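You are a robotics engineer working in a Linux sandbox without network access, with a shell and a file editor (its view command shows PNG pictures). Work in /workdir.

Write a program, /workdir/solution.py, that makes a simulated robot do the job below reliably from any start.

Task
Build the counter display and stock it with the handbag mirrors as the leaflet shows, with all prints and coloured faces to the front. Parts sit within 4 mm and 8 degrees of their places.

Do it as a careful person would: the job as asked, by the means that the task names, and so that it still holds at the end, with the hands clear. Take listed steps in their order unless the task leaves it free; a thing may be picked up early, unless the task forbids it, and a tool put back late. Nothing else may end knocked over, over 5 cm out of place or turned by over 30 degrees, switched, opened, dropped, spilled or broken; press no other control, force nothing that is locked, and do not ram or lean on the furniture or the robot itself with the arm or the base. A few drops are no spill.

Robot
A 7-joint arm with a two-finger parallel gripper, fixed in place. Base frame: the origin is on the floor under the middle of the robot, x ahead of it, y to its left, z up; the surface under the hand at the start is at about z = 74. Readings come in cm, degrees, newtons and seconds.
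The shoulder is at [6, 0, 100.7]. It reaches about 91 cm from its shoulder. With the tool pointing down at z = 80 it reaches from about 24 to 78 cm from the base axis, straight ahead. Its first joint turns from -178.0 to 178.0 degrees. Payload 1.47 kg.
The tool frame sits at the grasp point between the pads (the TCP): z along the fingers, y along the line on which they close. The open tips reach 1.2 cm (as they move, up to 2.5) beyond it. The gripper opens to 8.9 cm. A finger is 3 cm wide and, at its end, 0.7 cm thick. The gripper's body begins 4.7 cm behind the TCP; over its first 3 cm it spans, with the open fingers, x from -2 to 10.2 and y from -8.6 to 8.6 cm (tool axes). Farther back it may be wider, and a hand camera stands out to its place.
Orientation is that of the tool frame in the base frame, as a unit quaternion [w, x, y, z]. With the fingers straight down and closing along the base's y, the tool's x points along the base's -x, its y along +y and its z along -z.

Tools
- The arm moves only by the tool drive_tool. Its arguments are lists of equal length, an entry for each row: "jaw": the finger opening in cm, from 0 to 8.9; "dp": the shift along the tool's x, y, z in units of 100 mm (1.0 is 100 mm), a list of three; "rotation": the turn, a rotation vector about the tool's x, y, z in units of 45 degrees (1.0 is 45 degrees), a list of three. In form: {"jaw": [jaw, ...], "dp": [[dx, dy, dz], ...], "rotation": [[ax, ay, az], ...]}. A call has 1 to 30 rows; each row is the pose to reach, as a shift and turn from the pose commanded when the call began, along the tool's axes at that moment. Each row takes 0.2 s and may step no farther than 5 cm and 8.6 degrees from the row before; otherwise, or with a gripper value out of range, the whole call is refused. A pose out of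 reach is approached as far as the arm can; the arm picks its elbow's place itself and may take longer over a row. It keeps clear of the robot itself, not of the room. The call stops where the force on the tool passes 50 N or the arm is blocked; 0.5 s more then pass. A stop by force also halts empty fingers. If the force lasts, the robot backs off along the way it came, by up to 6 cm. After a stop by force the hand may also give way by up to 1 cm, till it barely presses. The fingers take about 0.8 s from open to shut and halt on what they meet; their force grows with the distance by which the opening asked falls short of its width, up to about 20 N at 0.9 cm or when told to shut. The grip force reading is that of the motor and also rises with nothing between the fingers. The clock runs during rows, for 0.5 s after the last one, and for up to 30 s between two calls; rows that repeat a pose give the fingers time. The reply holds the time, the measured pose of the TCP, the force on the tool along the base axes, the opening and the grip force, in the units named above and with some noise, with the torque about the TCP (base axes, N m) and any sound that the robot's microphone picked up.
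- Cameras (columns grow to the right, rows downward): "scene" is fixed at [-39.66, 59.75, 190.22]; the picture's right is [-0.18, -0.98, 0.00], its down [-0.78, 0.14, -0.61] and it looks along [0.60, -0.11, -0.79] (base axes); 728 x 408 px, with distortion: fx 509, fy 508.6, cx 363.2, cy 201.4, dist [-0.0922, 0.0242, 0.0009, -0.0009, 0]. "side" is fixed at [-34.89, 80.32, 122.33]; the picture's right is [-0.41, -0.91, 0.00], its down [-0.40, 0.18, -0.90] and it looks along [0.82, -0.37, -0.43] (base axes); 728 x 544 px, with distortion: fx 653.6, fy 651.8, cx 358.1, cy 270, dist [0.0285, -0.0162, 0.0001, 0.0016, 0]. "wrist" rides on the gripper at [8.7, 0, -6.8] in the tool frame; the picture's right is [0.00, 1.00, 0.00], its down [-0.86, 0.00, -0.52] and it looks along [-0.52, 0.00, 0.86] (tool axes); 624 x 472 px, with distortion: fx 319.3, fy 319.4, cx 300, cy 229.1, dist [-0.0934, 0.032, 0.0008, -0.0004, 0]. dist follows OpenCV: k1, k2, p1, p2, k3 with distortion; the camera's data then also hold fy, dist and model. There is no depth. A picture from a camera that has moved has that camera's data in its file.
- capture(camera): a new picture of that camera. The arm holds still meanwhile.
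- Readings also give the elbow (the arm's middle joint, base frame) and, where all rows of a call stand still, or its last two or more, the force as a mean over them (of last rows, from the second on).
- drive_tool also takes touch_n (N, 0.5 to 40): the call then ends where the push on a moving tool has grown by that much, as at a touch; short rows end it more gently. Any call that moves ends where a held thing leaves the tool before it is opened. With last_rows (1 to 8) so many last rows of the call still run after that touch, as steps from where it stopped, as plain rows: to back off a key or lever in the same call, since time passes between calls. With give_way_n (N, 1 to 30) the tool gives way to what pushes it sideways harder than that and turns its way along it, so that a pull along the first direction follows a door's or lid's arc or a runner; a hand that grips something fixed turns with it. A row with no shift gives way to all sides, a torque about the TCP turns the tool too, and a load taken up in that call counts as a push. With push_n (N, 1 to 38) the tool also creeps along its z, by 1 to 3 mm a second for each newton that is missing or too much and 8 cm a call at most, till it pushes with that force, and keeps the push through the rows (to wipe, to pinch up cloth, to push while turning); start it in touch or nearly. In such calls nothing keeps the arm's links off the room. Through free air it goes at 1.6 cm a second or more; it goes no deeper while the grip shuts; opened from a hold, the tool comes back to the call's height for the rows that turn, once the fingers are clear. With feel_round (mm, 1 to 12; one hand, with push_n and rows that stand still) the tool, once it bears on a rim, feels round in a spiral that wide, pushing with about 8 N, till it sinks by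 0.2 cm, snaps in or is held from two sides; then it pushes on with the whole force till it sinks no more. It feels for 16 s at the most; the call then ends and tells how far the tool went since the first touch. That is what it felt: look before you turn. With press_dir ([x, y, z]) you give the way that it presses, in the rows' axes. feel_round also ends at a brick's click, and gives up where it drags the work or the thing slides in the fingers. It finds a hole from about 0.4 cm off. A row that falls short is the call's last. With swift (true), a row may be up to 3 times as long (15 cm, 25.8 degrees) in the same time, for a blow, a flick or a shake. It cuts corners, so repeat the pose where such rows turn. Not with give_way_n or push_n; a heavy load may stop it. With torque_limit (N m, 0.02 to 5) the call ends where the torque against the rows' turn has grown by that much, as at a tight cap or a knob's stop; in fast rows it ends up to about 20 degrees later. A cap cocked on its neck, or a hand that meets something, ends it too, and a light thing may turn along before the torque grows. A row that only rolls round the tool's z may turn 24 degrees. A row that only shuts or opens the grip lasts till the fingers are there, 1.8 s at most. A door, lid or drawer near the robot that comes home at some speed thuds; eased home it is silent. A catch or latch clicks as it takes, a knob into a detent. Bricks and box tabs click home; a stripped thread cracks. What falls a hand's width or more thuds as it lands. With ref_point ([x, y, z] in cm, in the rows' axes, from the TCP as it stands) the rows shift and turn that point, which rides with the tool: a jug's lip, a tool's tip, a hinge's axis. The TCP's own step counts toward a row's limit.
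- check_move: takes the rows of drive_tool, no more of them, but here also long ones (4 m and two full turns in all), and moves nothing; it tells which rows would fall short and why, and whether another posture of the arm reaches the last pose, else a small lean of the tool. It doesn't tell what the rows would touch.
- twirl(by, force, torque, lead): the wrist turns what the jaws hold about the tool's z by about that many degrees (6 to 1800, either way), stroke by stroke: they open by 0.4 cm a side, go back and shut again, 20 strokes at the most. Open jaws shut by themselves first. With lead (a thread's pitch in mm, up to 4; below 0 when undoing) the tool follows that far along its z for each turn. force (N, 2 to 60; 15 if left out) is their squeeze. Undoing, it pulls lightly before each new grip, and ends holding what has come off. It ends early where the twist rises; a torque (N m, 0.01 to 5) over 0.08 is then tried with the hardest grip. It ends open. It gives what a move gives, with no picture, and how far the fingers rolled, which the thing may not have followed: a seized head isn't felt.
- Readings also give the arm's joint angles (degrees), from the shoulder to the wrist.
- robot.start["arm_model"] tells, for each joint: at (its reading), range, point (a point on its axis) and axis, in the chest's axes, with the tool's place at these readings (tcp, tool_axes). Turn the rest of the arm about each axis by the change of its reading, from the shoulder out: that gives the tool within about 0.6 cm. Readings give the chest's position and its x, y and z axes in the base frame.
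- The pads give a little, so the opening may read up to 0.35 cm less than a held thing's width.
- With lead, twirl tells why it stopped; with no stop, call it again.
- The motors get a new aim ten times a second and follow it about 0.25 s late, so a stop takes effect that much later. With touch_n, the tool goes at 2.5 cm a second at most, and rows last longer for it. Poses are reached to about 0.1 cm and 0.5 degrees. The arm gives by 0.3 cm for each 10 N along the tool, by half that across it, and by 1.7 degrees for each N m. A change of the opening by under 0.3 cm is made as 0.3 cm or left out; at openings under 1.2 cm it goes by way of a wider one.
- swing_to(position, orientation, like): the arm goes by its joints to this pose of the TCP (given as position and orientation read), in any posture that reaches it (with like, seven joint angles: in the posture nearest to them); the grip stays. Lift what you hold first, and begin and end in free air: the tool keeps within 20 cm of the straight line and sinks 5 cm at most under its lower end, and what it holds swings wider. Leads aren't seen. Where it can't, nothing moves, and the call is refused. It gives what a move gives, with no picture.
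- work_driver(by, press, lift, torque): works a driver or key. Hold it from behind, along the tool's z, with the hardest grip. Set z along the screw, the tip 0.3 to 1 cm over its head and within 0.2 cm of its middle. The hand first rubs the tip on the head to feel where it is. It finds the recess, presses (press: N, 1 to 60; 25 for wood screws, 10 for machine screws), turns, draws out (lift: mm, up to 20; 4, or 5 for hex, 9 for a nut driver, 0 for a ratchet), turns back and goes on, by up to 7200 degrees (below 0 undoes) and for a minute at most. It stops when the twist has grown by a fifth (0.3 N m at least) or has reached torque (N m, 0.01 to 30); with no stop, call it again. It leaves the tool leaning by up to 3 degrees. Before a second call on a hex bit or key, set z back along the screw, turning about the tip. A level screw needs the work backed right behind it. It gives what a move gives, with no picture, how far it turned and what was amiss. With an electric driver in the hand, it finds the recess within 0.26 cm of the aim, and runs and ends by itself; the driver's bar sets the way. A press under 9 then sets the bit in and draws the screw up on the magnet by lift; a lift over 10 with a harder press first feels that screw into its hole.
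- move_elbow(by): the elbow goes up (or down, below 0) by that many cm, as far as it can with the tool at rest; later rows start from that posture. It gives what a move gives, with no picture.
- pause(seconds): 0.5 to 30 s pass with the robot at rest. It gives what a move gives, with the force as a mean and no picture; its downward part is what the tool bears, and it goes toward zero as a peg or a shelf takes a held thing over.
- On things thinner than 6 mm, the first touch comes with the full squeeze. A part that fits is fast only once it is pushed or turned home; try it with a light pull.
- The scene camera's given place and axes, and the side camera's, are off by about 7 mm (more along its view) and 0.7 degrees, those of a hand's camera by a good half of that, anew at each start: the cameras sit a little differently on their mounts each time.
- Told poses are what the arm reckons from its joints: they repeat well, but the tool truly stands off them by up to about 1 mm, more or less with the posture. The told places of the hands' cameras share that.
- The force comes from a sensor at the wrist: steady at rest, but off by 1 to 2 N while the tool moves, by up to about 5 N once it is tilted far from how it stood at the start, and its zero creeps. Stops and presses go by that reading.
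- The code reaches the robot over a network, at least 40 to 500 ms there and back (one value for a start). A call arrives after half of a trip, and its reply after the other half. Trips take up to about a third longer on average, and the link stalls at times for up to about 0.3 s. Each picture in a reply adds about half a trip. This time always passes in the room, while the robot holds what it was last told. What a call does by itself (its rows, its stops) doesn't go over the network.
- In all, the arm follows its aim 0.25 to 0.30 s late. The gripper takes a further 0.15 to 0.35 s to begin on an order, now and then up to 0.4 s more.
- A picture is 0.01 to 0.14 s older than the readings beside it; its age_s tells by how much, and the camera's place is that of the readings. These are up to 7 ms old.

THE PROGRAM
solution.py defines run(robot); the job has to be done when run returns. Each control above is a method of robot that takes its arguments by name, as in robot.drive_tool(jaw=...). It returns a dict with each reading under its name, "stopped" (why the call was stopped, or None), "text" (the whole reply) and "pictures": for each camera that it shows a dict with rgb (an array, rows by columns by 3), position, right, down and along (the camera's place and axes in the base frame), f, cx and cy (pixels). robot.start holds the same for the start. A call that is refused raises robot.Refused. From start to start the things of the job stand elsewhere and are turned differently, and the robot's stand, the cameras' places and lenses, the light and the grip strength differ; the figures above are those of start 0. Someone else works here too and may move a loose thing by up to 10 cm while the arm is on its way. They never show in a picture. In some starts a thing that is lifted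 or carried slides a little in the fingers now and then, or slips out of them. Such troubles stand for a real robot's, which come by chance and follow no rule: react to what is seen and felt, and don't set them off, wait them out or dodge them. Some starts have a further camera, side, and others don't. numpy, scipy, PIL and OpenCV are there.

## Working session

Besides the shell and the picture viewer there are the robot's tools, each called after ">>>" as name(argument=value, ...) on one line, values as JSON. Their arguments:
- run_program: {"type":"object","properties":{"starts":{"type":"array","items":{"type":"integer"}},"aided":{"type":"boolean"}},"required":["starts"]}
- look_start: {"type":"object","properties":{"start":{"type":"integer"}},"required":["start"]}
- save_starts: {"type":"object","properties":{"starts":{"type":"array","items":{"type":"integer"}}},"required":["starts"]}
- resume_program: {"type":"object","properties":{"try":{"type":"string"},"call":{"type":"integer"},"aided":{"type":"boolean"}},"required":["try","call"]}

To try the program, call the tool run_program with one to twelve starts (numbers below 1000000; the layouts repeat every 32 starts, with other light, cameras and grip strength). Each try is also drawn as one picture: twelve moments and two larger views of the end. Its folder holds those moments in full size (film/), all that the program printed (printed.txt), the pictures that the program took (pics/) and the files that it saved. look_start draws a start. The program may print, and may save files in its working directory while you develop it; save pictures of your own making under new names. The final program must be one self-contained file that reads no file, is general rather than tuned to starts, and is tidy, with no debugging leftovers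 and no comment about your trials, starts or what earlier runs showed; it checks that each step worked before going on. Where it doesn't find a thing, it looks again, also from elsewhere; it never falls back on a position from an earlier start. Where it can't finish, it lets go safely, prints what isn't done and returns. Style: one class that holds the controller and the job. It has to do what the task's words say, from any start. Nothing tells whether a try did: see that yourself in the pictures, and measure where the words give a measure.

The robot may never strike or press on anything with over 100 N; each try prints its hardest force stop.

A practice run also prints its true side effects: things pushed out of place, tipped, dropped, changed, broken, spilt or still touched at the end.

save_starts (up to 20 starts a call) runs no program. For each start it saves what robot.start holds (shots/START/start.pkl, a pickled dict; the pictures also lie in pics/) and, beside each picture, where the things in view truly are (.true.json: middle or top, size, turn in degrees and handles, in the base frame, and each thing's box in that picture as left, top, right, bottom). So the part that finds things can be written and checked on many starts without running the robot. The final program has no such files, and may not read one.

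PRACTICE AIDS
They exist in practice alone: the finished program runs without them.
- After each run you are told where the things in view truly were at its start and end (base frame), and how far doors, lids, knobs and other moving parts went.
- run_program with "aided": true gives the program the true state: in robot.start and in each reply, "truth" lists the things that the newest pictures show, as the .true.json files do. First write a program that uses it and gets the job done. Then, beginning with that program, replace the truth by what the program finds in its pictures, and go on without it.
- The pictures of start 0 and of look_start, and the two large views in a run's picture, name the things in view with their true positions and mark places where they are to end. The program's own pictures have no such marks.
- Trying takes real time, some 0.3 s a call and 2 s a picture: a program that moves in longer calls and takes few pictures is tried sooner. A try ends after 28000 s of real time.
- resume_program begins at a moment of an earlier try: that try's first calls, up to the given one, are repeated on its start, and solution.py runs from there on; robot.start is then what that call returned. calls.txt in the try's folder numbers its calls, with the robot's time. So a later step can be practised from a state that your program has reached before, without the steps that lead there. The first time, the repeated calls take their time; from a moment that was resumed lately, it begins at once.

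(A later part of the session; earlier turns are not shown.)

```bash
cd /workdir; sed -n 1,520p dev/core.py
```

```text
"""Build the counter display and stock it with the handbag mirrors.

Lengths are in cm and poses are 4 x 4 matrices. Every thing has a model: sampled edges that
are fitted to the pictures, and boxes for occlusion and collision tests. A model's z is up and
its front (print, coloured face, low step) looks along its -y.
"""
from collections import Counter
from contextlib import suppress
from functools import lru_cache
from itertools import product
from types import SimpleNamespace

import cv2
import numpy as np
from scipy.spatial import cKDTree
from scipy.spatial.transform import Rotation

DEG = np.pi / 180


# ---------------------------------------------------------------- poses and boxes

def twist(d):
    """Pose from a shift and a rotation vector."""
    pose = np.eye(4)
    pose[:3, :3] = cv2.Rodrigues(np.array(d[3:], float))[0]
    pose[:3, 3] = d[:3]
    return pose


def untwist(pose):
    return np.r_[pose[:3, 3], Rotation.from_matrix(pose[:3, :3]).as_rotvec()]


def frame(x=0.0, y=0.0, z=0.0, yaw=0.0):
    return twist([x, y, z, 0, 0, yaw * DEG])


def turn(axis, degrees):
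    return twist(np.r_[0, 0, 0, np.eye(3)["xyz".index(axis)] * degrees * DEG])


def inv(pose):
    return np.linalg.inv(pose)


def apply(pose, points):
    return np.asarray(points, float) @ pose[:3, :3].T + pose[:3, 3]


def unit(v):
    return v / np.maximum(np.linalg.norm(v, axis=-1, keepdims=True), 1e-9)


def heading(v):
    return np.arctan2(v[1], v[0]) / DEG


def apart(a, b):
    """Distance (cm) and angle (degrees) between two poses."""
    d = untwist(inv(a) @ b)
    return np.linalg.norm(d[:3]), np.linalg.norm(d[3:]) / DEG


def between(a, b, shares):
    d = untwist(inv(a) @ b)
    return [a @ twist(d * s) for s in shares]


def box(x0, x1, y0, y1, z0, z1):
    """A box, as the map from the cube with corners at +-1."""
    lo, hi = np.array([x0, y0, z0], float), np.array([x1, y1, z1], float)
    return frame(*(lo + hi) / 2) @ np.diag(np.r_[np.abs(hi - lo) / 2, 1])


def beam(a, b, radius):
    """A box round the stretch from a to b."""
    z = unit(b - a)
    x = unit(np.cross(z, [0.01, 0.02, 1.0]))
    pose = np.eye(4)
    pose[:3] = np.c_[x * radius, np.cross(z, x) * radius, (b - a) / 2 + z * radius * 0.7, (a + b) / 2]
    return pose


def gap_between(first, second, far=6.0):
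    """Smallest gap between two sets of boxes (separating axes); below 0 where they overlap."""
    if not len(first) or not len(second):
        return far
    span_a, span_b = (np.abs(s[:, :3, :3]).sum(2) for s in (first, second))
    rough = np.abs(first[:, None, :3, 3] - second[None, :, :3, 3]) - span_a[:, None] - span_b[None]
    i, j = np.nonzero(rough.max(2) < far)
    if not len(i):
        return far
    a, b = (s[:, :3, :3].transpose(0, 2, 1) for s in (first[i], second[j]))
    axes = unit(np.concatenate([a, b, np.cross(a[:, :, None], b[:, None]).reshape(-1, 9, 3)], 1))
    gaps = np.abs(axes @ (first[i, :3, 3] - second[j, :3, 3])[:, :, None])[..., 0]
    gaps -= np.abs(axes @ np.concatenate([a, b], 1).transpose(0, 2, 1)).sum(2)
    gaps[np.linalg.norm(axes, axis=2) < 0.5] = -np.inf
    return min(far, gaps.max(1).min())


def grown(boxes, by):
    boxes = np.array(boxes).reshape(-1, 4, 4)
    half = np.linalg.norm(boxes[:, :3, :3], axis=1, keepdims=True)
    boxes[:, :3, :3] *= np.maximum(half + by, 0.01) / half
    return boxes


def within(points, boxes):
    """Which points lie in one of the boxes."""
    into = np.linalg.inv(boxes)
    return (np.abs(into[:, :3, :3] @ points.T + into[:, :3, 3:]) < 1).all(1).any(0)


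def corners(boxes):
    return (boxes @ np.array(list(product((-1, 1), (-1, 1), (-1, 1), [1]))).T).transpose(0, 2, 1)[..., :3]


def hidden(points, eye, boxes):
    """Which points lie behind one of the boxes, as seen from the eye."""
    if not len(boxes) or not len(points):
        return np.zeros(len(points), bool)
    into = np.linalg.inv(boxes)
    start = (into[:, :3, :3] @ eye + into[:, :3, 3])[:, :, None]
    way = into[:, :3, :3] @ (points - eye).T
    way[np.abs(way) < 1e-9] = 1e-9
    near, far = (-1 - start) / way, (1 - start) / way
    enter, leave = np.minimum(near, far).max(1), np.maximum(near, far).min(1)
    return ((enter < leave) & (enter < 1) & (leave > 0)).any(0)


# ---------------------------------------------------------------- models
# An edge sample is a row of point, tangent and radius; the radius is 0 on a sharp edge and,
# on a round bar, the signed distance from its axis to the outline.

def line(a, b, pitch=0.5, radius=0.0):
    a, b = np.array(a, float), np.array(b, float)
    n = max(1, int(np.linalg.norm(b - a) / pitch))
    shares = (np.arange(n)[:, None] + 0.75) / (n + 0.5)
    return np.c_[a + (b - a) * shares, np.tile(unit(b - a), (n, 1)), np.full(n, radius)]


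def chain(points, pitch=0.5, radius=0.0):
    return np.vstack([line(a, b, pitch, radius) for a, b in zip(points[:-1], points[1:])])


def bar(points, radius, pitch=0.5):
    return np.vstack([chain(points, pitch, radius), chain(points, pitch, -radius)])


def rim(x, y, z, length, width, pitch=0.5):
    signs = [(-1, -1), (1, -1), (1, 1), (-1, 1), (-1, -1)]
    return chain([(x + i * length / 2, y + j * width / 2, z) for i, j in signs], pitch)


def ring(x, y, z, radius, n=16):
    a = np.arange(n) * 2 * np.pi / n
    return np.c_[x + radius * np.cos(a), y + radius * np.sin(a), np.full(n, z), -np.sin(a), np.cos(a), 0 * a, 0 * a]


def slab(length, width, z0, z1, pitch=0.7):
    uprights = [line((i * length / 2, j * width / 2, z0), (i * length / 2, j * width / 2, z1), pitch)
                for i, j in product((-1, 1), repeat=2)]
    return np.vstack([rim(0, 0, z1, length, width, pitch), rim(0, 0, z0, length, width, 2 * pitch)] + uprights)


def moved(pose, edges):
    return np.c_[apply(pose, edges[:, :3]), edges[:, 3:6] @ pose[:3, :3].T, edges[:, 6]]


def model(edges, boxes, solid=None):
    """boxes lie within the thing and hide what is behind; solid encloses it."""
    solid = np.array(solid or boxes)
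    hull = corners(solid).reshape(-1, 3)
    return SimpleNamespace(edges=np.vstack(edges), boxes=np.array(boxes), solid=solid, hull=hull,
                           middle=(hull.min(0) + hull.max(0)) / 2, bulk=solid[np.linalg.det(solid).argmax(), :3, 3])


def levers(shape):
    """How far the thing reaches from each of the axes through its middle."""
    half = (shape.hull - shape.middle).max(0)
    return np.maximum(2, np.sqrt(half @ half - half ** 2))


def plate(length, width, height, marks):
    return model([slab(length, width, 0, height)] + marks,
                 [box(-length / 2, length / 2, -width / 2, width / 2, 0, height)])


def side_model():
    outline = [(-6.3, 0), (-6.3, 1.9), (-2.1, 1.9), (-2.1, 4.9), (2.1, 4.9), (2.1, 7.9), (6.3, 7.9), (6.3, 0),
               (3, 0), (3, -1.05), (-3, -1.05), (-3, 0), (-6.3, 0)]
    edges = [chain([(x, y, z) for y, z in outline], 0.35) for x in (-0.4, 0.4)]
    edges += [line((-0.4, y, z), (0.4, y, z), 0.19) for y, z in outline[:-1]]
    boxes = [box(-0.4, 0.4, -3, 3, -1.2, 0.5)]
    for y, z in LEDGES:
        boxes += [box(-0.4, 0.4, y - 2.1, 6.3, 0, z), box(-0.4, 0.4, y - 0.5, y + 0.5, z - 0.5, z + 0.85)]
        edges += [rim(0, y, z + 0.82, 0.8, 1.0, 0.25)]
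        edges += [line((-0.4, y + d, z), (0.4, y + d, z), 0.19) for d in (-0.5, 0.5)]
    return model(edges, boxes)


def post_model():
    edges = [bar([(0, 0, 0.2), (0, 0, 16.2)], 0.7), bar([(0, 0, 16.5), (0, 0, 19.0)], 0.32, 0.3),
             ring(0, 0, 0.15, 0.7, 24), ring(0, 0, 16.28, 0.69, 72)]
    return model(edges, [box(-0.5, 0.5, -0.5, 0.5, 0, 16.25), box(-0.22, 0.22, -0.22, 0.22, 16, 19.3)],
                 [box(-0.68, 0.68, -0.68, 0.68, 0, 16.3), box(-0.32, 0.32, -0.32, 0.32, 16, 19.3)])


def header_model():
    edges = [line((-7.7, y, z), (7.7, y, z)) for y in (-0.25, 0.25) for z in (0, 5.5)]
    for x in (-8.5, 8.5):
        edges += [bar([(x, 0, 0.1), (x, 0, 5.4)], 0.7), ring(x, 0, 5.47, 0.69), ring(x, 0, 0.05, 0.69)]
    board = [box(-8, 8, -0.25, 0.25, 0, 5.5)]
    return model(edges, *(board + [box(x - r, x + r, -r, r, 0, 5.5) for x in (-8.5, 8.5)] for r in (0.5, 0.7)))


def mirror_model(half_face):
    """half_face is the right half of the coloured face; a gold rim runs round it."""
    face, arch = (half + [(-x, z) for x, z in half[-2::-1]] for half in (
        half_face, [(1.6, 3.3), (1.58, 4.32), (1.46, 4.91), (1.15, 5.42), (0.64, 5.78), (0, 5.9)]))
    edges = [chain([(x, -0.5, z) for x, z in face], 0.25), bar([(x, 0.25, z) for x, z in arch], 0.125, 0.25),
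             chain([(1.054 * x, 0.425, 1.07 * z - 0.07) for x, z in face], 0.25),
             chain([(1.06 * x, -0.34, 1.055 * z - 0.05) for x, z in face], 0.4)]
    boxes = [box(-x, x, -0.47, 0.41, 0.3, z) for x, z in half_face if x > 0.5 and z > 1]
    boxes += [box(-2.85, 2.85, -0.49, -0.45, 0, 3.3)]
    return model(edges, boxes, [box(-2.9, 2.9, -0.5, 0.5, 0, 3.35), box(-1.7, 1.7, 0.1, 0.4, 3.35, 6.1)])


def card_model(width, blank, ink):
    """A card that leans back, with the (x, z) of spots that are white and of spots that are printed."""
    lean, half = turn("x", -29), width / 2
    outline = [(-half, 0, 0), (half, 0, 0), (half, 0, 29.7), (-half, 0, 29.7), (-half, 0, 0)]
    card = model([moved(lean, chain(outline, 1.0))], [lean @ box(-half, half, 0, 0.6, 0, 29.7)],
                 [lean @ box(-half, half, 0, 12, 0, 29.7)])
    card.probes = [apply(lean, [(x, 0, z) for x, z in [*spots, *product((-edge, edge), (2, 5, 8, 11, 14))]])
                   for spots, edge in ((blank, half - 0.5), (ink, half + 1.3))]
    return card


LEDGES = [(-4.2, 1.9), (0.0, 4.9), (4.2, 7.9)]
DECK = 2.1
MODELS = {
    "base": plate(27, 20, DECK, [rim(x, 0, DECK, 0.96, 6.16, 0.3) for x in (-11.2, 11.2)]
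                  + [rim(0, -8.2, DECK, 8.16, 0.54, 0.4)] + [ring(x, 8, DECK, 0.78, 20) for x in (-8.5, 8.5)]),
    "step": plate(25, 3.6, 1.8, [rim(x, 0, 1.8, 6.02, 1.18, 0.35) for x in (-6.7, 0, 6.7)]
                  + [rim(x, 0, 1.8, 0.96, 1.16, 0.3) for x in (-11.2, 11.2)]),
    "parts rack": plate(20, 14, 2.4, []),
    "mirror rack": plate(24, 12.5, 1.6, [rim(x, y, 1.6, 6.2, 1.3) for x in (-7.5, 0, 7.5) for y in (-4.2, 0, 4.2)]),
    "sign rack": plate(21.5, 9, 1.8, [rim(0, 2.2, 1.8, 18.8, 1.6)]),
    "ticket": model([slab(8, 0.37, 0, 3.2, 0.15)], [box(-4, 4, -0.185, 0.185, 0, 3.2)]),
    "side": side_model(),
    "post": post_model(),
    "header": header_model(),
    "yellow": mirror_model([(0, 0.13), (2.55, 0.14), (2.73, 0.35), (2.62, 2.95), (2.45, 3.15), (0, 3.16)]),
    "blue": mirror_model([(0, 0.2), (1.0, 0.24), (2.0, 0.45), (2.5, 0.85), (2.73, 1.42), (2.62, 1.95), (2.3, 2.5),
                          (1.8, 2.88), (1.1, 3.08), (0, 3.18)]),
    "pink": mirror_model([(0, 0.13), (1.5, 0.15), (2.3, 0.27), (2.6, 0.6), (2.72, 1.35), (2.6, 2.0), (2.4, 2.55),
                          (2.0, 2.95), (1.3, 3.1), (0, 3.15)]),
    "leaflet": card_model(42, product(range(-18, 19, 4), (1.3, 11, 15)), product((-16, -8, 0, 8, 16), (4, 5, 6.5))),
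    "plan": card_model(20.4, product((-9, -3.2, 3.2, 9), (7.5, 15.7)), product((-6.3, 0, 6.3), (2.1, 4.4, 10.3, 12.6))),
}

# What the racks hold at first; the mirrors' colours and the side that they face are read later.
CONTENTS = {
    "parts rack": [("side", frame(7, 0, 2.6)), ("side", frame(2, 0, 2.6)),
                   ("post", frame(-3.5, -1, 0.6)), ("post", frame(-6.7, 3.8, 0.6))],
    "sign rack": [("ticket", frame(0, -2.5, 0.9))],
    "mirror rack": [("pink", frame(x, y, 0.6)) for x in (-7.5, 0, 7.5) for y in (-4.2, 0, 4.2)],
}
HEADER_SLOT = frame(0, 2.2, 0.5)
MIRRORS = ("yellow", "blue", "pink")
# Mean log red / green and log blue / green of the fronts, and of the blank and mirror backs:
# first as they stand in their racks, then as they lie in the open.
TINTS = {"ticket": [(1.65, -0.5)], "header": [(0.8, 0.2)], "blank": [(0.07, -0.12)],
         "yellow": [(0.63, -1.8), (0.25, -1.55)], "blue": [(-0.04, 0.07), (-0.8, 0.4)],
         "pink": [(0.76, -0.31), (0.35, 0.1)], "mirror": [(0.87, -1.28), (0.5, -0.85), (0.2, -0.45)]}
# Spots on the printed or coloured front.
FRONTS = {kind: np.array(list(product(np.linspace(-x, x, 9), [-y], np.linspace(*heights, 4))))
          for kind, x, y, heights in (("ticket", 3.2, 0.19, (1.4, 2.7)), ("header", 6.5, 0.25, (2, 4.8)),
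                                      *((kind, 1.6, 0.5, (1.5, 2.6)) for kind in MIRRORS))}
# Spots in a post's shaft and in its pin.
BRASS = np.array([p for r, z0, z1 in ((0.4, 1, 15), (0.15, 16.8, 19))
                  for p in product((-r, 0, r), (-r, 0, r), np.linspace(z0, z1, 8))])
NOWHERE = frame(z=-100)


def grounded(shape, pose):
    """The pose shifted so that the thing touches the ground with its middle over the origin."""
    return frame(*-apply(pose, shape.middle)[:2], -apply(pose, shape.hull)[:, 2].min()) @ pose


# The ways in which each thing can rest on level ground.
FLAT = [("x", 90), ("x", -90)]
RESTS = {kind: [grounded(MODELS[kind], turn(*t)) for t in [("z", 0), *turns]] for kind, turns in {
    "side": [("y", 90), ("y", -90)], "step": FLAT + [("x", 180), ("y", 90)], "post": FLAT[:1], "base": [],
    **{kind: FLAT for kind in FRONTS}, **{rack: [] for rack in CONTENTS}}.items()}

# Ranges of log brightness, log red / green and log blue / green, all taken against the counter.
COLOURS = {
    "purple": [(-3, 0.2), (0.35, 1.5), (0.25, 1.3)], "dark": [(-5, -0.75), (-0.2, 0.25), (-0.2, 0.25)],
    "wood": [(-1.4, 0.9), (0.25, 0.7), (-1.1, -0.35)], "brass": [(-2.5, 0.2), (0.4, 1.3), (-3.5, -1.1)],
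    "white": [(0.15, 3), (-0.2, 0.25), (-0.35, 0.25)], "counter": [(-1.2, 0.3), (-0.16, 0.16), (-0.2, 0.2)],
}
# The colours by which each thing is looked for, and which of its boxes have them.
WHOLE = slice(None)
LOOKS = {"base": {"purple": WHOLE}, "step": {"dark": WHOLE}, "side": {"white": WHOLE}, "post": {"brass": WHOLE},
         "header": {"white": slice(1), "brass": slice(1, 3)}, "ticket": {"white": WHOLE},
         **{rack: {"wood": WHOLE} for rack in CONTENTS}, **{kind: {"any": WHOLE} for kind in MIRRORS}}


def log_colour(linear):
    red, green, blue = np.moveaxis(np.log(linear + 0.004), -1, 0)
    return np.stack([(red + green + blue) / 3, red - green, blue - green], -1)


def likeness(colours, name):
    """How well the colours, taken against the counter, match the named one: 0 to 1."""
    if name == "any":
        return 1 - likeness(colours, "counter")
    low, high = np.array(COLOURS[name], np.float32).T
    return np.clip((np.minimum(colours - low, high - colours) / (0.3, 0.1, 0.14)).min(-1) + 0.5, 0, 1)


# ---------------------------------------------------------------- the hand and its grips

# The places of the hand camera and of the arm's flange on the tool, and the mast on the robot's stand.
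MOUNT = frame(8.66, 0, -6.85) @ turn("y", -31.16) @ turn("z", 90)
FLANGE = (0, 0, -24.7)
MAST = box(-10.5, -9, 17, 18.5, 70, 170)


def finger_reach(gap):
    """How far the finger tips stand beyond the TCP."""
    return np.sqrt(5.5 ** 2 - (gap / 2 - 0.9) ** 2) - 3.0


@lru_cache(maxsize=200)
def hand_boxes(gap):
    """The gripper in the tool frame; the first eight boxes are the fingers and their links."""
    tip, pad = finger_reach(gap), gap / 2
    boxes = []
    for width, out, z0, z1 in ((1.52, 0.75, -0.6, 0), (1.52, 1.28, -4.0, -0.6),
                               (1.75, 2.1, -5.2, -3.9), (1.75, 3.3, -6.2, -5.2)):
        boxes += [box(-width, width, s * pad, s * (pad + out), tip + z0, tip + z1) for s in (-1, 1)]
    links = 5.1 + 0.4 * gap
    boxes += [box(-1.75, 1.75, s * pad, s * links, -8.5, tip - 6.2) for s in (-1, 1)]
    return np.array(boxes + [
        box(-2.1, 2.1, -5.3, 5.3, -7.7, -4.7), box(-3.2, 3.2, -5.0, 5.0, -11, -7.7),
        box(-3.9, 3.9, -4.7, 4.7, -25, -11), box(-5.6, -3.3, -1.8, 1.8, -12.4, -8.2),
        box(7.2, 10.9, -2.2, 2.2, -9.9, -5.9), box(3.3, 9, -1.2, 1.2, -13.5, -8.5)])


def downward(azimuth, tilt=0.0):
    """Tool orientation: the camera looks towards azimuth, and the fingers lean that way by tilt."""
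    return turn("z", azimuth) @ turn("y", 180 - tilt)


def grips(point, azimuths, width, opening, bite, cost=0.0, axes=np.eye(4), shift=0.0, tilts=range(-130, 131, 10)):
    """Ways to pinch a thing at the point, which lies bite behind the tips and shift off the middle of the pads."""
    pinch = frame(x=shift, z=finger_reach(width) - bite)
    return [SimpleNamespace(tool=frame(*point) @ axes @ downward(azimuth, tilt) @ inv(pinch), pinch=pinch,
                            width=width, opening=opening, cost=cost)
            for azimuth in azimuths for tilt in tilts]


def low_grips(point, azimuths, width, opening, height, cost, axes=np.eye(4)):
    """Ways to pinch a point that is only height above the ground: square with the tips, or aslant with a corner."""
    margin, square = 0.68 * height, range(-180, 180, 90)
    aslant = [a + b for a in square for b in (20, 35, 45, 55, 70)]
    return grips(point, azimuths, width, opening, 0.9 * height, cost, axes, 0, square) + [
        g for s in (-1, 1)
        for g in grips(point, azimuths, width, opening, margin, cost, axes, s * (1.52 - margin), aslant)]


def clear_of(kind, *groups):
    """The grips in which nothing but the pads touches the part."""
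    return [g for group in groups for g in group
            if all(gap_between(g.tool @ hand_boxes(gap), MODELS[kind].solid) > 0.05
                   for gap in (g.width + 0.4, g.opening))]


ACROSS_X, ACROSS_Y, ACROSS_Z = (90, -90), (0, 180), turn("x", 90)
# Azimuths and their extra cost: a slide in the fingers shows best with the camera on the part's front.
FRONT_FIRST = ((90, 0), (-90, 2))
MIRROR_GRIPS = clear_of(
    "pink", *(grips((0, 0.25, 4.7), [azimuth], 3.4, 4.8, bite, cost + extra) for azimuth, extra in FRONT_FIRST
              for bite, cost in ((1.2, 0), (0.95, 0.3), (0.6, 2))),
    *(low_grips((0, 0.25, z), ACROSS_X, 3.4, 4.6, height, cost)
      for z, height, cost in ((4.6, 1.25, 2.8), (4.6, 0.75, 3.5), (4.1, 0.75, 3.5))),
    *(grips((0, 0.25, 5.0), ACROSS_X, 3.4, 4.4, bite, cost, tilts=(-90, 90)) for bite, cost in ((0.7, 2.5), (0.22, 6))),
    *(low_grips((0, 0, z), ACROSS_X, 5.7, opening, 0.5, cost + 7.0 - opening)
      for z, cost in ((1.5, 3), (2.0, 4)) for opening in (7.0, 6.3)),
    grips((0, 0, 3.05), ACROSS_Y, 6.0, 6.8, 0.47, 5, ACROSS_Z, tilts=(0, 180)),
    grips((0, 0, 2.2), ACROSS_Y, 1.0, 2.4, 1.0, 3))
GRIPS = {
    "side": clear_of(
        "side", *(grips((0, y, z), [azimuth], 0.8, 2.2, bite, cost + extra) for azimuth, extra in FRONT_FIRST
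                  for y, z, bite, cost in ((2.9, 5.2, 1.5, 0), (3.7, 6.2, 1.5, 1), (0.8, 3.5, 1.5, 1),
                                           (-1.4, 3.0, 1.3, 1.1), (-3.6, 1.6, 0.6, 2))),
        grips((0, 4.2, 6.9), ACROSS_Y, 4.2, 5.4, 0.8, 1.3), low_grips((0, 4.2, 6.9), ACROSS_Y, 4.2, 5.4, 0.4, 3),
        low_grips((0, 0, 2.28), ACROSS_Y, 6.8, 8.0, 0.4, 4, ACROSS_Z)),
    "step": clear_of(
        "step", *(grips((x, 0, 1.0), ACROSS_Y, 3.6, opening, 0.65, 0.04 * x * x + 0.5 * (5.2 - opening))
                  for x in (0, 2.5, -2.5, 5, -5) for opening in (5.2, 4.3)),
        *(low_grips((x, 0, 0.9), ACROSS_Y, 3.6, 5.2, 0.9, 3) for x in (-3, 3)),
        *(low_grips((x, 0, 0.9), ACROSS_Y, 1.8, 3.4, 1.6, 3, ACROSS_Z) for x in (-3, 3))),
    "post": clear_of("post", grips((0, 0, 14.4), range(0, 360, 30), 1.4, 3.2, 1.6),
                     *(low_grips((0, 0, z), ACROSS_X, 1.4, opening, 0.7, 2 + 0.1 * (z - 9) ** 2 + 3.2 - opening)
                       for z in (4, 7, 10, 13) for opening in (3.2, 2.1))),
    "ticket": clear_of("ticket", grips((0, 0, 2.25), ACROSS_Y, 0.4, 1.5, 0.9),
                       grips((0, 0, 2.4), ACROSS_Y, 0.4, 1.5, 0.75, 0.7),
                       *(low_grips((0, 0, z), ACROSS_X, 8.0, 8.9, 0.2, 4) for z in (1.6, 2.8)),
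                       grips((0, 0, 1.6), ACROSS_Y, 3.2, 4.4, 0.17, 4, ACROSS_Z, tilts=(0, 180))),
    "header": clear_of("header", *(grips((x, 0, 4.2), ACROSS_Y, 0.5, 2.6, 1.3, 0.1 * x * x) for x in (0, 3, -3)),
                       *(low_grips((x, 0, 2.75), ACROSS_Y, 5.5, opening, 0.7, 10 + 0.1 * x * x - opening, ACROSS_Z)
                         for x in (0, 4, -4) for opening in (7.0, 6.2))),
    **{kind: MIRROR_GRIPS for kind in MIRRORS},
}

# ---------------------------------------------------------------- the job

# How deep each part goes into its seat, and the turns about z that leave it as it was.
DEPTH = {"side": 1.1, "step": 1.0, "post": 1.4, "ticket": 1.0, "header": 3.5, "yellow": 1.2, "blue": 1.2, "pink": 1.2}
SYMMETRY = {"step": (0, 180), "post": range(0, 360, 30)}
# The leaflet's rows from the top, left to right as seen from the front.
ROWS = {"top": ("pink", "yellow", "blue"), "middle": ("blue", "pink", "yellow"), "bottom": ("yellow", "blue", "pink")}
# Middle and radius of the stretch of counter that is searched.
WORKPLACE = np.array([35.0, 8.0]), 78
STANDOFF = 7.0
# How far a part can shift and turn in its seat.
PLAY = (0.08, 0.08, 0.03, 0.4, 0.4, 0.6)
# How far each joint sweeps the hand, against the first.
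SWEEP = np.array([1, 1, 1, 1, 0.5, 0.5, 0.3])
# Where a seat is felt for, in cm along the pads and across them.
SEARCH = 0.11 * np.array([(0, 0)] * 2 + [(s * along, s * across) for along, across in (
    (1, 0), (0, 1), (2.2, 0), (3.4, 0), (1, 1), (1, -1), (4.6, 0), (0, 2), (5.8, 0)) for s in (1, -1)])


class Trouble(Exception):
    """A step did not work."""


class NoWay(Trouble):
    """The arm has no safe way to a pose."""


class DisplayBuilder:
    """The controller and the job."""

    def __init__(self, robot):
        self.robot = robot
        self.random = np.random.default_rng(0)
        self.hand = SimpleNamespace(kind="hand", on=None, rel=np.eye(4), lost=False)
        self.things, self.stages, self.seats, self.in_the_way = [], [], [], []
        self.base = self.grip = self.hold = self.area = None
        self.setbacks = Counter()
        self.table = 74.0
        self.counter = np.zeros(3)
        self.mount_error = np.eye(4)
        self.take_reply(robot.start)
        self.aim, self.jaw = self.tool, min(self.gap, 8.9)
        arm, chest = robot.start["arm_model"], np.eye(4)
        chest[:3] = np.c_[np.array(robot.start["chest axes"]).T, robot.start["chest position"]]
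        self.arm = SimpleNamespace(
            at=np.array(arm["at"]) * DEG, range=np.array(arm["range"]) * DEG, points=apply(chest, arm["point"]),
            axes=unit(np.array(arm["axis"]) @ chest[:3, :3].T),
            tool=chest @ np.r_[np.c_[np.array(arm["tool_axes"]).T, arm["tcp"]], [[0, 0, 0, 1]]])
        self.shoulder = self.arm.points[1]

    # ------------------------------------------------------------ the things

    def add(self, kind, rel, on=None):
        """A thing rides on another, on the hand or on the counter (None); loose ones lie where they came to rest."""
        thing = SimpleNamespace(kind=kind, model=MODELS[kind], rel=rel, on=on, placed=False, loose=False, lost=False,
                                last=rel, hints=[], searches=0, least_share=0.5 if kind == "step" else 0.35)
        self.things.append(thing)
        return thing

    def pose(self, thing):
        return np.eye(4) if thing is None else self.pose(thing.on) @ thing.rel

    def middle(self, thing):
        return apply(self.pose(thing), thing.model.middle)

    def put(self, thing, pose, on):
        thing.on, thing.rel = on, inv(self.pose(on)) @ pose

    @property
    def held(self):
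        return next(iter(self.riders(self.hand)), None)

    def known(self):
        return [t for t in self.things if not self.root(t).lost]

    def riders(self, thing):
        return [t for t in self.things if t.on is thing]

    def of_kind(self, *kinds):
        return [t for t in self.things if t.kind in kinds]

    def family(self, thing):
        return [thing] + [t for rider in self.riders(thing) for t in self.family(rider)]

    def root(self, thing):
        return thing if thing.on is None else self.root(thing.on)

    def obstacles(self, but=()):
        """Boxes round everything that the hand could hit; the counter comes last."""
        boxes = [self.pose(t) @ t.model.solid for t in self.things
                 if t.on is not self.hand and not any(t is b for b in but)]
        return np.concatenate(boxes + [[MAST, box(-150, 150, -150, 150, 0, self.table)]])

    # ------------------------------------------------------------ kinematics

    def forward(self, joints):
        """Tool pose, and a point and the direction of each joint axis."""
        pose, points, axes = np.eye(4), [], []
        for point, axis, angle in zip(self.arm.points, self.arm.axes, joints - self.arm.at):
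            points.append(apply(pose, point))
```

```bash
cd /workdir; sed -n 520,1000p dev/core.py
```

```text
            points.append(apply(pose, point))
            axes.append(pose[:3, :3] @ axis)
            step = twist([0, 0, 0, *(axis * angle)])
            step[:3, 3] = point - step[:3, :3] @ point
            pose = pose @ step
        return pose @ self.arm.tool, np.array(points), np.array(axes)

    def inverse(self, goal, seed):
        """Joints near the seed that reach the goal with the elbow up and off the stops, or None."""
        low, high = self.arm.range.T + [[10 * DEG], [-10 * DEG]]
        low[1], low[3] = -60 * DEG, 25 * DEG
        joints = np.clip(seed, low, high)
        for count in range(40):
            pose, points, axes = self.forward(joints)
            error = np.r_[goal[:3, 3] - pose[:3, 3], 30 * cv2.Rodrigues(goal[:3, :3] @ pose[:3, :3].T)[0].ravel()]
            jacobian = np.r_[np.cross(axes, pose[:3, 3] - points).T, 30 * axes.T]
            free = np.ones(7)
            for _ in range(2):
                step = free * (jacobian.T @ np.linalg.solve(jacobian * free @ jacobian.T + np.eye(6), error))
                free *= ~((joints <= low) & (step < 0) | (joints >= high) & (step > 0))
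            if count < 25 and free.all():
                spare = np.linalg.svd(jacobian)[2][-1]
                step -= spare * (spare @ (joints * [0, 0, 0.7, 0, 0.2, 0, 0]))
            step = np.clip(joints + step * min(1, 0.4 / max(np.abs(step).max(), 1e-9)), low, high) - joints
            if np.abs(step).max() < 0.002:
                break
            joints = joints + step
        return joints if np.linalg.norm(error) < 0.15 else None

    def strain(self, joints):
        """How awkward a posture is: a swung elbow, a stretched arm, joints near their stops."""
        near = np.clip(0.45 - np.minimum(joints - self.arm.range[:, 0], self.arm.range[:, 1] - joints), 0, None)
        swung = 0.3 * (joints[2] ** 2 + joints[4] ** 2) + 2 * (np.sin(joints[1]) * np.sin(joints[2])) ** 2
        return swung + 6 * near @ near + 6 * max(0, 0.8 - joints[3]) ** 2

    def posture(self, goal):
        """The least awkward joints that reach the goal, or None."""
        flange = apply(goal, FLANGE) - self.shoulder
        if np.linalg.norm(flange) > 72.5:
            return None
        azimuth = heading(flange)
        roll = (azimuth - heading(goal[:3, 1]) + 90) % 360 - 180
        seeds = [(0, roll)] if abs(roll) < 140 else [(60, 165), (-60, -165), (-60, 165), (60, -165), (0, roll)]
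        found = [self.inverse(goal, np.array([azimuth - 0.7 * swivel, 15, swivel, 110, 0, 60, wrist]) * DEG)
                 for swivel, wrist in seeds]
        return min((q for q in found if q is not None), key=self.strain, default=None)

    # ------------------------------------------------------------ moving

    def take_reply(self, reply):
        w, x, y, z = reply["orientation"]
        self.hand.rel = twist(np.r_[reply["position"], Rotation.from_quat([x, y, z, w]).as_rotvec()])
        self.joints = np.array(reply["joint angles"]) * DEG
        self.gap = reply["finger_gap"]
        self.stopped = reply["stopped"]

    @property
    def tool(self):
        return self.hand.rel

    def follow(self, poses, **options):
        """Drive through the poses; False if the arm was stopped on the way."""
        for first in range(0, len(poses), 30):
            path = [self.aim, *poses[first:first + 30]]
            rows = np.array([untwist(inv(self.aim) @ p) for p in path[1:]])
            self.take_reply(self.robot.drive_tool(
                jaw=[self.jaw] * len(rows), dp=(rows[:, :3] / 10).tolist(),
                rotation=(rows[:, 3:] / (45 * DEG)).tolist(), **options))
            self.aim = path[-1]
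            if self.stopped:
                way = [p for a, b in zip(path, path[1:]) for p in between(a, b, np.linspace(0, 1, 20))]
                self.aim = min(way, key=lambda p: np.linalg.norm((p - self.tool)[:3]))
            if np.any(np.array(apart(self.aim, self.tool)) > (0.6, 2.5)):
                self.aim = self.tool
            self.check_grip()
            if self.stopped or self.aim is not path[-1] and len(poses) > first + 30:
                return False
        return True

    def check_grip(self):
        if self.held and ("left the tool" in (self.stopped or "") or self.gap < 0.6 * self.grip.width):
            self.aim = self.tool
            self.lose(self.held, "slipped out of the fingers")

    def glide(self, goal, pace=3.0, **options):
        """Move straight to the goal, by at most pace cm a row, and come to rest there."""
        distance, angle = apart(self.aim, goal)
        n = int(max(distance / pace, angle / 6.0)) + 1
        shares = np.arange(1, n + 1) / n
        if n > 1 and pace > 1:
            shares = np.cumsum(np.r_[0.5, np.ones(n - 1), 0.5]) / n
        return self.follow(between(self.aim, goal, [*shares, 1]), **options)

    def set_jaw(self, opening):
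        self.jaw = float(opening)
        self.follow([self.aim])

    def clearance(self, poses, obstacles, gap=None, load=None):
        """Smallest gap between the obstacles and the hand, with its load, at these poses."""
        body = hand_boxes(self.gap if gap is None else gap)
        if load is None:
            load = [t.rel @ t.model.solid for t in self.riders(self.hand)]
        body = np.concatenate([body, *load])
        return gap_between((np.array(poses)[:, None] @ body).reshape(-1, 4, 4), obstacles)

    def link_clearance(self, postures, obstacles):
        boxes = []
        for joints in postures:
            points = self.forward(joints)[1]
            boxes += [beam(points[3], points[4], 6.5), beam(points[4], points[6], 5.0)]
        return gap_between(np.array(boxes), obstacles)

    def raised(self, pose, joints, height):
        """The pose lifted to a height, and drawn in or pushed out as far as the elbow's range needs."""
        if pose[2, 3] > height - 1:
            return pose, joints
        relief = unit((apply(pose, FLANGE) - self.shoulder) * [1, 1, 0]) * np.sign(joints[3] - 2.0)
        for draw in range(0, 28, 3):
            lifted = frame(*relief * draw + [0, 0, height - pose[2, 3]]) @ pose
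            found = self.inverse(lifted, joints)
            if found is not None and min(joints[3] - 0.05, 0.5) < found[3] < max(joints[3], 2.7):
                return lifted, found
        return None, None

    def rise(self):
        """Lift the hand off whatever it is close to."""
        if self.clearance([self.tool], self.obstacles()) < 4:
            pose = self.raised(self.aim, self.joints, self.aim[2, 3] + 6)[0]
            if pose is not None:
                self.glide(pose, 1.0)

    def ascents(self, pose, joints, heights, obstacles):
        """For each height, the way up from the pose or None: straight up to a bend, and on to the top."""
        gap = self.clearance([pose], obstacles)
        need, bend = min(1.5, gap - 0.3, 0.4 * gap), pose
        for height in heights:
            top, found = self.raised(pose, joints, height)
            if top is None or self.clearance(between(bend, top, np.linspace(0, 1, 14)), obstacles) < need:
                yield None
                continue
            bend = top if np.allclose(top[:2], pose[:2]) else bend
            yield SimpleNamespace(bend=bend, top=top, joints=found)

    def route(self, goal, end, lift=True):
        """The ways up from the tool and from the goal to the lowest clear swing."""
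        obstacles, best = self.obstacles(), (0.0, None)
        heights = np.arange(4 * (min(self.tool[2, 3], goal[2, 3]) // 4), self.table + 56, 4.0)
        for up, down in zip(self.ascents(self.tool, self.joints, heights * lift, obstacles),
                            self.ascents(goal, end, heights, obstacles)):
            if up is None or down is None:
                continue
            count = 3 + int(np.abs((down.joints - up.joints) * SWEEP).max() / 0.03)
            postures = np.linspace(up.joints, down.joints, count)
            room = min(self.clearance([self.forward(q)[0] for q in postures], obstacles),
                       self.link_clearance(postures[::3], obstacles) + 1)
            if room > 4.0:
                return up, down
            if room > best[0] + 0.5:
                best = room, (up, down)
        if best[1] is None:
            raise NoWay("there is no clear way")
        return best[1]

    def swing(self, goal, end):
        """Go by the joints, in legs short enough to stay close to the planned arc; False if stopped."""
        begin, done = self.joints, 0.0
        leg = 1 / (int(np.abs((end - begin) * SWEEP).max() / (65 * DEG)) + 1)
        while done < 0.999:
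            joints = begin + (end - begin) * min(1, done + leg)
            pose = goal if done + leg > 0.999 else self.forward(joints)[0]
            x, y, z, w = Rotation.from_matrix(pose[:3, :3]).as_quat().tolist()
            try:
                self.take_reply(self.robot.swing_to(position=pose[:3, 3].tolist(), orientation=[w, x, y, z],
                                                    like=(joints / DEG).tolist()))
            except self.robot.Refused:
                leg /= 2
                if leg < 0.03:
                    raise NoWay("the arm cannot swing that way") from None
                continue
            self.aim, done = self.tool if self.stopped else pose, done + leg
            self.check_grip()
            if self.stopped:
                return False
        return True

    def travel(self, goal):
        """Bring the hand to the goal, clear of everything that is known."""
        end = self.posture(goal)
        if end is None:
            raise NoWay("a pose is out of reach")
        obstacles, going = self.obstacles(), True
        need = min(2.0, self.clearance([self.tool, goal], obstacles) - 0.3)
        if np.abs(end - self.joints).max() > 35 * DEG or \
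                self.clearance(between(self.tool, goal, np.linspace(0, 1, 20)), obstacles) < need:
            up, down = self.route(goal, end)
            while going and up.top is not self.tool:
                stage = up.top if up.bend is self.tool else up.bend
                going = self.glide(stage)
                up, down = self.route(goal, end, lift=apart(self.tool, stage)[0] < 1.0)
            going = going and self.swing(down.top, down.joints) and (down.bend is down.top or self.glide(down.bend))
        if not (going and self.glide(goal)) or apart(self.tool, goal)[0] > 1.0:
            raise Trouble(f"the arm did not arrive ({self.stopped})")

    # ------------------------------------------------------------ pictures and model fitting

    def snap(self):
        """A picture of the hand camera, whose told place also gives the finest reading of the tool's pose."""
        picture, told = self.robot.capture(camera="wrist")["pictures"]["wrist"], np.eye(4)
        u, _, vt = np.linalg.svd(np.array([picture["right"], picture["down"], picture["along"]]).T)
        told[:3] = np.c_[u @ vt, picture["position"]]
        self.hand.rel = told @ inv(MOUNT)
        rgb = np.asarray(picture["rgb"])
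        return SimpleNamespace(
            rgb=rgb, linear=cv2.GaussianBlur((rgb.astype(np.float32) / 255) ** 2.2, (0, 0), 0.65), told=told,
            tool=self.tool, gap=self.gap, focal=np.array([picture["f"], picture.get("fy", picture["f"])]),
            centre=np.array([picture["cx"], picture["cy"]]), dist=picture.get("dist", np.zeros(5)), maps=None)

    def camera(self, view):
        return view.told @ self.mount_error

    def project(self, view, points, border=3):
        """Pixels of the points, and which of them are in the picture."""
        local = apply(inv(self.camera(view)), points)
        x, y = (local[..., k] / np.maximum(local[..., 2], 0.1) for k in (0, 1))
        k1, k2, p1, p2 = view.dist[:4]
        r = np.minimum(x * x + y * y, 4)
        gain = 1 + k1 * r + k2 * r * r
        pixels = np.stack([x * gain + 2 * p1 * x * y + p2 * (r + 2 * x * x),
                           y * gain + p1 * (r + 2 * y * y) + 2 * p2 * x * y], -1) * view.focal + view.centre
        size = np.array(view.rgb.shape[1::-1])
        return pixels, (local[..., 2] > 1) & ((pixels > border) & (pixels < size - 1 - border)).all(-1)

    def blockers(self, view, but=()):
        """Boxes that hide things in this view."""
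        boxes = [view.tool @ grown(hand_boxes(view.gap)[:-2], 0.12)]
        for thing in self.known():
            if not any(thing is b for b in but):
                boxes.append(view.tool @ thing.rel @ grown(thing.model.solid, 0.08) if thing.on is self.hand
                             else self.pose(thing) @ grown(thing.model.boxes, 0.08))
        return np.concatenate(boxes)

    def outline(self, view, edges, boxes):
        """The edge samples that the view shows: points, pixels, normals and pixel gradients."""
        camera = self.camera(view)
        points = edges[:, :3] + edges[:, 6:] * unit(np.cross(edges[:, 3:6], edges[:, :3] - camera[:3, 3]))
        pixels, shown = self.project(view, points, 5)
        along = self.project(view, points + 0.01 * edges[:, 3:6])[0] - pixels
        scale = 0.01 * view.focal[0] / np.linalg.norm(points - camera[:3, 3], axis=1)
        shown &= np.linalg.norm(along, axis=1) > 0.2 * scale
        shown[shown] = ~hidden(points[shown], camera[:3, 3], boxes)
        points, pixels, normals = points[shown], pixels[shown], unit(along[shown]) @ [[0, 1], [-1, 0]]
        trust = np.ones(len(points))
        if len(points):
            i, j = cKDTree(pixels).query_pairs(7, output_type="ndarray").T
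            across = np.abs(((pixels[i] - pixels[j]) * normals[i]).sum(1))
            crowded = (np.abs((normals[i] * normals[j]).sum(1)) > 0.97) & (across > 0.5) & (across < 2.8)
            trust[np.r_[i[crowded], j[crowded]]] = 0.2
        slope = np.stack([self.project(view, points + 0.01 * axis)[0] - pixels for axis in np.eye(3)], 2) / 0.01
        return SimpleNamespace(points=points, pixels=pixels, normals=normals, slope=slope, trust=trust)

    @staticmethod
    def pixel_motion(seen, axes):
        """Pixel shift of each sample per unit of shift and turn along the given frame's axes."""
        spin = np.cross(axes[:3, :3].T[None], (seen.points - axes[:3, 3])[:, None]).transpose(0, 2, 1)
        return np.concatenate([seen.slope @ axes[:3, :3], seen.slope @ spin], 2)

    @staticmethod
    def nearest_edges(view, seen, reach):
        """Offset (px) along each normal to the likeliest edge in the picture, and its strength, 0 to 1."""
        steps = np.arange(-np.ceil(reach) - 1, np.ceil(reach) + 1.1, 0.5)
        across = seen.pixels[:, None] + seen.normals[:, None] * steps[:, None]
        along = seen.normals[:, None] @ [[0, 1], [-1, 0]]
        profile = sum(cv2.remap(view.linear, (across + k * along).astype(np.float32), None, cv2.INTER_LINEAR,
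                                borderMode=cv2.BORDER_REPLICATE) for k in (-2, -1, 0, 1, 2)) / 5
        rise = profile[:, 2:] - profile[:, :-2]
        level = profile[:, 2:-2].max(1, keepdims=True) * 0.1 + profile[:, 1:-1] + 0.004
        contrast = 116 * np.linalg.norm(rise / level ** 0.545, axis=2)
        rise, steps = np.linalg.norm(rise, axis=2), steps[1:-1]
        peak = (rise[:, 1:-1] >= rise[:, :-2]) & (rise[:, 1:-1] > rise[:, 2:])
        merit = peak * contrast[:, 1:-1] / (contrast[:, 1:-1] + 20) * np.exp(-(steps[1:-1] / reach) ** 2)
        rows, best = np.arange(len(merit)), merit.argmax(1) + 1
        before, top, after = (rise[rows, best + k] for k in (-1, 0, 1))
        offset = steps[best] + np.clip(0.25 * (before - after) / np.minimum(before - 2 * top + after, -1e-9), -0.5, 0.5)
        strength = contrast[rows, best] * (merit.max(1) > 0)
        return offset, strength ** 2 / (strength ** 2 + 25)

    @staticmethod
    def edge_layers(view, faint):
        """Edge strength, 0 to 1, for each of eight directions of the normal; and where it is at its crest."""
        image = cv2.GaussianBlur(view.rgb.astype(np.float32), (0, 0), 0.9)
        gx, gy = (cv2.Sobel(image, cv2.CV_32F, *d, scale=1 / 8) for d in ((1, 0), (0, 1)))
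        xx, xy, yy = (gx * gx).sum(2), (gx * gy).sum(2), (gy * gy).sum(2)
        angle, power = np.arctan2(2 * xy, xx - yy), xx + yy
        layers = [power / (power + faint) * np.clip(np.cos(angle - k * np.pi / 4), 0, 1) ** 3 for k in range(8)]
        return np.array(layers, np.float32), power > 0.55 * cv2.dilate(power, np.ones((3, 3)))

    def edge_maps(self, view):
        """Edge evidence for each direction, at three degrees of blur."""
        if view.maps is None:
            layers = self.edge_layers(view, 60)[0]
            view.maps = np.array([[cv2.GaussianBlur(layer, (0, 0), blur) - 0.7 * cv2.blur(layer, (31, 31))
                                   for layer in layers] for blur in (4.0, 2.0, 0.8)], np.float16)
        return view.maps

    def best_shift(self, sights, spread):
        """Search the spread for the small motion that lays the samples on the most edges."""
        tracks = []
        for view, seen, motion in sights:
            pick = self.random.permutation(len(motion))[:160]
            layer = np.round(np.arctan2(*seen.normals[pick].T[::-1]) / (np.pi / 8)).astype(int) % 8
            tracks.append((self.edge_maps(view), layer, seen.pixels[pick], motion[pick], seen.trust[pick] ** 0.3))
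        total = sum(track[4].sum() for track in tracks)
        shifts = np.r_[np.zeros((1, 6)), self.random.uniform(-2.2, 2.2, (4000, 6)) * spread]
        for level, keep, scatter in ((0, 60, 0.35), (1, 30, 0.18), (1, 15, 0.08), (2, 8, 0.04), (2, 1, 0)):
            score = -0.004 * ((shifts / spread) ** 2).sum(1)
            for maps, layer, pixels, motion, trust in tracks:
                limits = np.array(maps.shape[:1:-1])[:, None] - 1
                spots = np.clip(pixels[:, :, None] + motion @ shifts.T + 0.5, 0, limits).astype(int)
                score += trust @ maps[level, layer[:, None], spots[:, 1], spots[:, 0]].astype(np.float32) / total
            shifts = shifts[np.argsort(-score)[:keep]]
            best, copies = shifts[0], np.repeat(shifts, 1500 // keep, 0)
            shifts = np.r_[shifts, copies + self.random.normal(0, scatter, copies.shape) * spread]
        return best

    def fit(self, group, views, spread, axes=None, start=None, calibrate=False, hunt=True):
        """Fit group[0], with the other things of the group riding along, to the views.

        spread is the doubt in its pose (cm and degrees) along the axes, which are its own
        unless given; for a held thing, poses are in the tool frame. Returns the pose, the share
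        of edges found, and how many were in sight.
        """
        thing, held = group[0], group[0].on is self.hand
        rels = [inv(self.pose(thing)) @ self.pose(t) for t in group]
        edges = np.vstack([moved(rel, t.model.edges) for rel, t in zip(rels, group)])
        boxes = grown(np.concatenate([rel @ t.model.boxes for rel, t in zip(rels, group)]), -0.015)
        pose = prior = start if start is not None else thing.rel if held else self.pose(thing)
        axes = prior if axes is None else axes
        spread = np.array(spread, float) * [1, 1, 1, DEG, DEG, DEG]
        doubt = np.r_[spread, 0.4, 0.4, 0.7, 0.6 * DEG, 0.6 * DEG, 0.6 * DEG] if calibrate else spread
        others = [self.blockers(view, group) for view in views]

        def sights():
            for view, blockers in zip(views, others):
                origin = view.tool if held else np.eye(4)
                place = origin @ pose
                seen = self.outline(view, moved(place, edges), np.concatenate([place @ boxes, blockers]))
                if len(seen.points):
                    yield view, seen, self.pixel_motion(seen, origin @ axes)

        first = list(sights())
        if sum(len(motion) for _, _, motion in first) < 12:
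            return SimpleNamespace(pose=pose, share=0.0, count=0)
        blur = max(np.percentile(np.linalg.norm(motion * spread, axis=(1, 2)), 80) for _, _, motion in first)
        if blur > 2.5 and hunt and not calibrate:
            pose = axes @ twist(self.best_shift(first, spread)) @ inv(axes) @ pose
        for reach in (6, 5, 4, 3, 2, 2) if calibrate else (4, 3, 2, 1.6, 1.6):
            rows, offsets, weights, trust = [np.zeros((0, len(doubt)))], [[]], [[]], [[]]
            for view, seen, motion in sights():
                lead = np.zeros(seen.pixels.shape)
                if reach == 6:
                    slack = np.array([0.7, 0.7, 0.5, 0.005, 0.005, 0.015])
                    lead = motion @ self.best_shift([(view, seen, motion)], slack)
                if calibrate:
                    motion = np.concatenate([motion, -self.pixel_motion(seen, self.camera(view))], 2)
                seen.pixels += lead
                offset, strength = self.nearest_edges(view, seen, reach)
                offset += (lead * seen.normals).sum(1)
                rows.append((seen.normals[:, :, None] * motion).sum(1))
                offsets.append(offset), weights.append(strength), trust.append(seen.trust)
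            rows, offsets, weights, trust = (np.concatenate(v) for v in (rows, offsets, weights, trust))
            drift = np.r_[untwist(inv(axes) @ pose @ inv(prior) @ axes), untwist(self.mount_error)][:len(doubt)]
            step = np.zeros(len(doubt))
            for _ in range(4):
                miss = offsets - rows @ step
                weight = weights * trust / (1 + (miss / (0.3 * reach)) ** 2) ** 1.5
                weight /= 0.6 ** 2 * max(1, len(rows) / 150)
                normal = rows.T @ (rows * weight[:, None]) + np.diag(doubt ** -2)
                step = np.linalg.solve(normal, rows.T @ (weight * offsets) - drift / doubt ** 2)
            pose = axes @ twist(step[:6]) @ inv(axes) @ pose
            if calibrate:
                self.mount_error = self.mount_error @ twist(step[6:])
        share = (trust * weights * np.exp(-(miss / 1.1) ** 4)).sum() / max(trust.sum(), 1)
        return SimpleNamespace(pose=pose, share=share, count=len(rows))

    def vantage(self, target, azimuth, pitch, distance):
        """Tool pose from which the hand camera looks at the target, pitch degrees down."""
        tool = downward(azimuth, 58.84 - pitch)
        camera = tool @ MOUNT
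        return frame(*(np.asarray(target) - camera[:3, 2] * distance - camera[:3, 3])) @ tool

    # ------------------------------------------------------------ finding things

    def overview(self, azimuths, radius=47.0):
        """Pictures from high above the counter, in these directions from the shoulder."""
        views = []
        for azimuth in azimuths:
            spot = apply(frame(*self.shoulder[:2], self.table, azimuth), [radius + 9, 0, 0])
            with suppress(NoWay):
                self.travel(self.vantage(spot, azimuth + 180, 100, 52))
                views.append(self.snap())
        return views or [self.snap()]

    def look_at(self, target, azimuth, pitch, distance):
        """A picture of the target from as near to the wished side as the arm can safely come; or None."""
        obstacles = self.obstacles()
        for swing, steeper, farther in sorted(product((0, 20, -20, 45, -45), (0, 12, 25), (0, 6, 13)),
                                              key=lambda c: abs(c[0]) + 1.5 * c[1] + 3 * c[2]):
            tool = self.vantage(target, azimuth + swing, min(pitch + steeper, 100), distance + farther)
            if np.linalg.norm((tool[:3, 3] - self.shoulder)[:2]) < 68 and self.clearance([tool], obstacles) > 3.5:
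                joints = self.posture(tool)
                if joints is not None and self.strain(joints) < 3 and self.link_clearance([joints], obstacles) > 3:
                    with suppress(NoWay):
                        self.travel(tool)
                        return self.snap()
        return None

    def look_round(self, target, distance, swing=0):
        """Pictures of the target from above and from three sides."""
        azimuth = heading(target - self.shoulder)
        views = [self.look_at(target, azimuth + swing + side, pitch, distance)
                 for side, pitch in ((-100, 62), (180, 85), (100, 62), (20, 60))]
        views = [view for view in views if view is not None]
        return views if len(views) > 1 else views + self.overview((azimuth - 15, azimuth + 15))

    def colours_at(self, view, points, but=()):
        """Colours, taken against the counter, of those of the points that the view shows."""
        pixels, shown = self.project(view, points)
        shown &= ~hidden(points, self.camera(view)[:3, 3], self.blockers(view, but))
        columns, rows = np.round(pixels[shown]).astype(int).T
        return log_colour(view.linear[rows, columns]) - self.counter

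    def read_counter(self, views, centre, reach):
        """Take the commonest near-grey colour on the counter round the centre as the reference for all colours."""
        points = np.c_[centre + self.random.uniform(-reach, reach, (4000, 2)), np.full(4000, self.table)]
        colours = np.vstack([self.colours_at(view, points) for view in views]) + self.counter
        near = (np.abs(colours[:, 1:]) < 0.4).all(1)
        for _ in range(5):
            self.counter = np.median(colours[near], 0)
            near = (np.abs(colours - self.counter) < (0.35, 0.08, 0.08)).all(1)

    def cues(self, thing, rest):
        """For each colour of the thing, as it lies in the given way: points that have it and points that do not."""
        if thing.kind in ("leaflet", "plan"):
            return [("white", *thing.model.probes)]
        cues = []
        for colour, parts in LOOKS[thing.kind].items():
            boxes = rest @ thing.model.boxes[parts]
            low, high = corners(boxes).min((0, 1)), corners(boxes).max((0, 1))
            points = self.random.uniform(low - (2.5, 2.5, 0), high + (2.5, 2.5, 0), (20000, 3))
            layers = 1 if high[2] - low[2] < 3 or colour == "white" else 4
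            points[:, 2] = high[2] - 0.15 - self.random.integers(layers, size=len(points)) * (high[2] - low[2]) / 5
            riders = [rest @ inv(self.pose(thing)) @ self.pose(t) @ t.model.boxes for t in self.family(thing)[1:]]
            if riders:
                points = points[~hidden(points, np.array([0, 0, 500.0]), np.concatenate(riders))]
            beside = within(points, grown(boxes, 2.0)) & ~within(points, grown(boxes, 0.7))
            cues.append((colour, points[within(points, boxes)][:90], points[beside][:90]))
        return cues

    def colour_map(self, views, colour, grid, heights):
        """For each height over the counter, how much of the colour the views show above the grid's points."""
        sums = {z: np.zeros((2, *grid.shape[:2]), np.float32) for z in heights}
        coarse, index = grid[::4, ::4], np.dstack(np.indices(grid.shape[:2], np.float32)[::-1] / 4)
        for view in views:
            match = likeness(log_colour(view.linear) - self.counter, colour)
            image = np.dstack([match, np.ones(match.shape)]).astype(np.float32)
            for outline in self.project(view, corners(view.tool @ grown(hand_boxes(view.gap)[:10], 0.2)))[0]:
                cv2.fillConvexPoly(image, cv2.convexHull(outline.astype(np.int32)), (0, 0))
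            for z, total in sums.items():
                pixels = self.project(view, np.dstack([coarse, np.full(coarse.shape[:2], self.table + z)]))[0]
                pixels = cv2.remap(pixels.astype(np.float32), index, None, cv2.INTER_LINEAR,
                                   borderMode=cv2.BORDER_REPLICATE)
                total += np.moveaxis(cv2.remap(image, pixels, None, cv2.INTER_LINEAR), 2, 0)
        return {z: match / (seen + 0.1) for z, (match, seen) in sums.items()}

    def propose(self, thing, views, rest, centre, radius, taken):
        """Poses near the centre, outside the taken boxes, where the pictures have the thing's colours and shape."""
        cues = self.cues(thing, rest)
        points = np.vstack([group for cue in cues for group in cue[1:]])
        margin, size = int(2 * np.linalg.norm(points[:, :2], axis=1).max()) + 2, int(4 * radius)
        span = (np.arange(size + 2 * margin) - margin) / 2 - radius
        grid = np.stack(np.meshgrid(span + centre[0], span + centre[1], indexing="ij"), -1)
```

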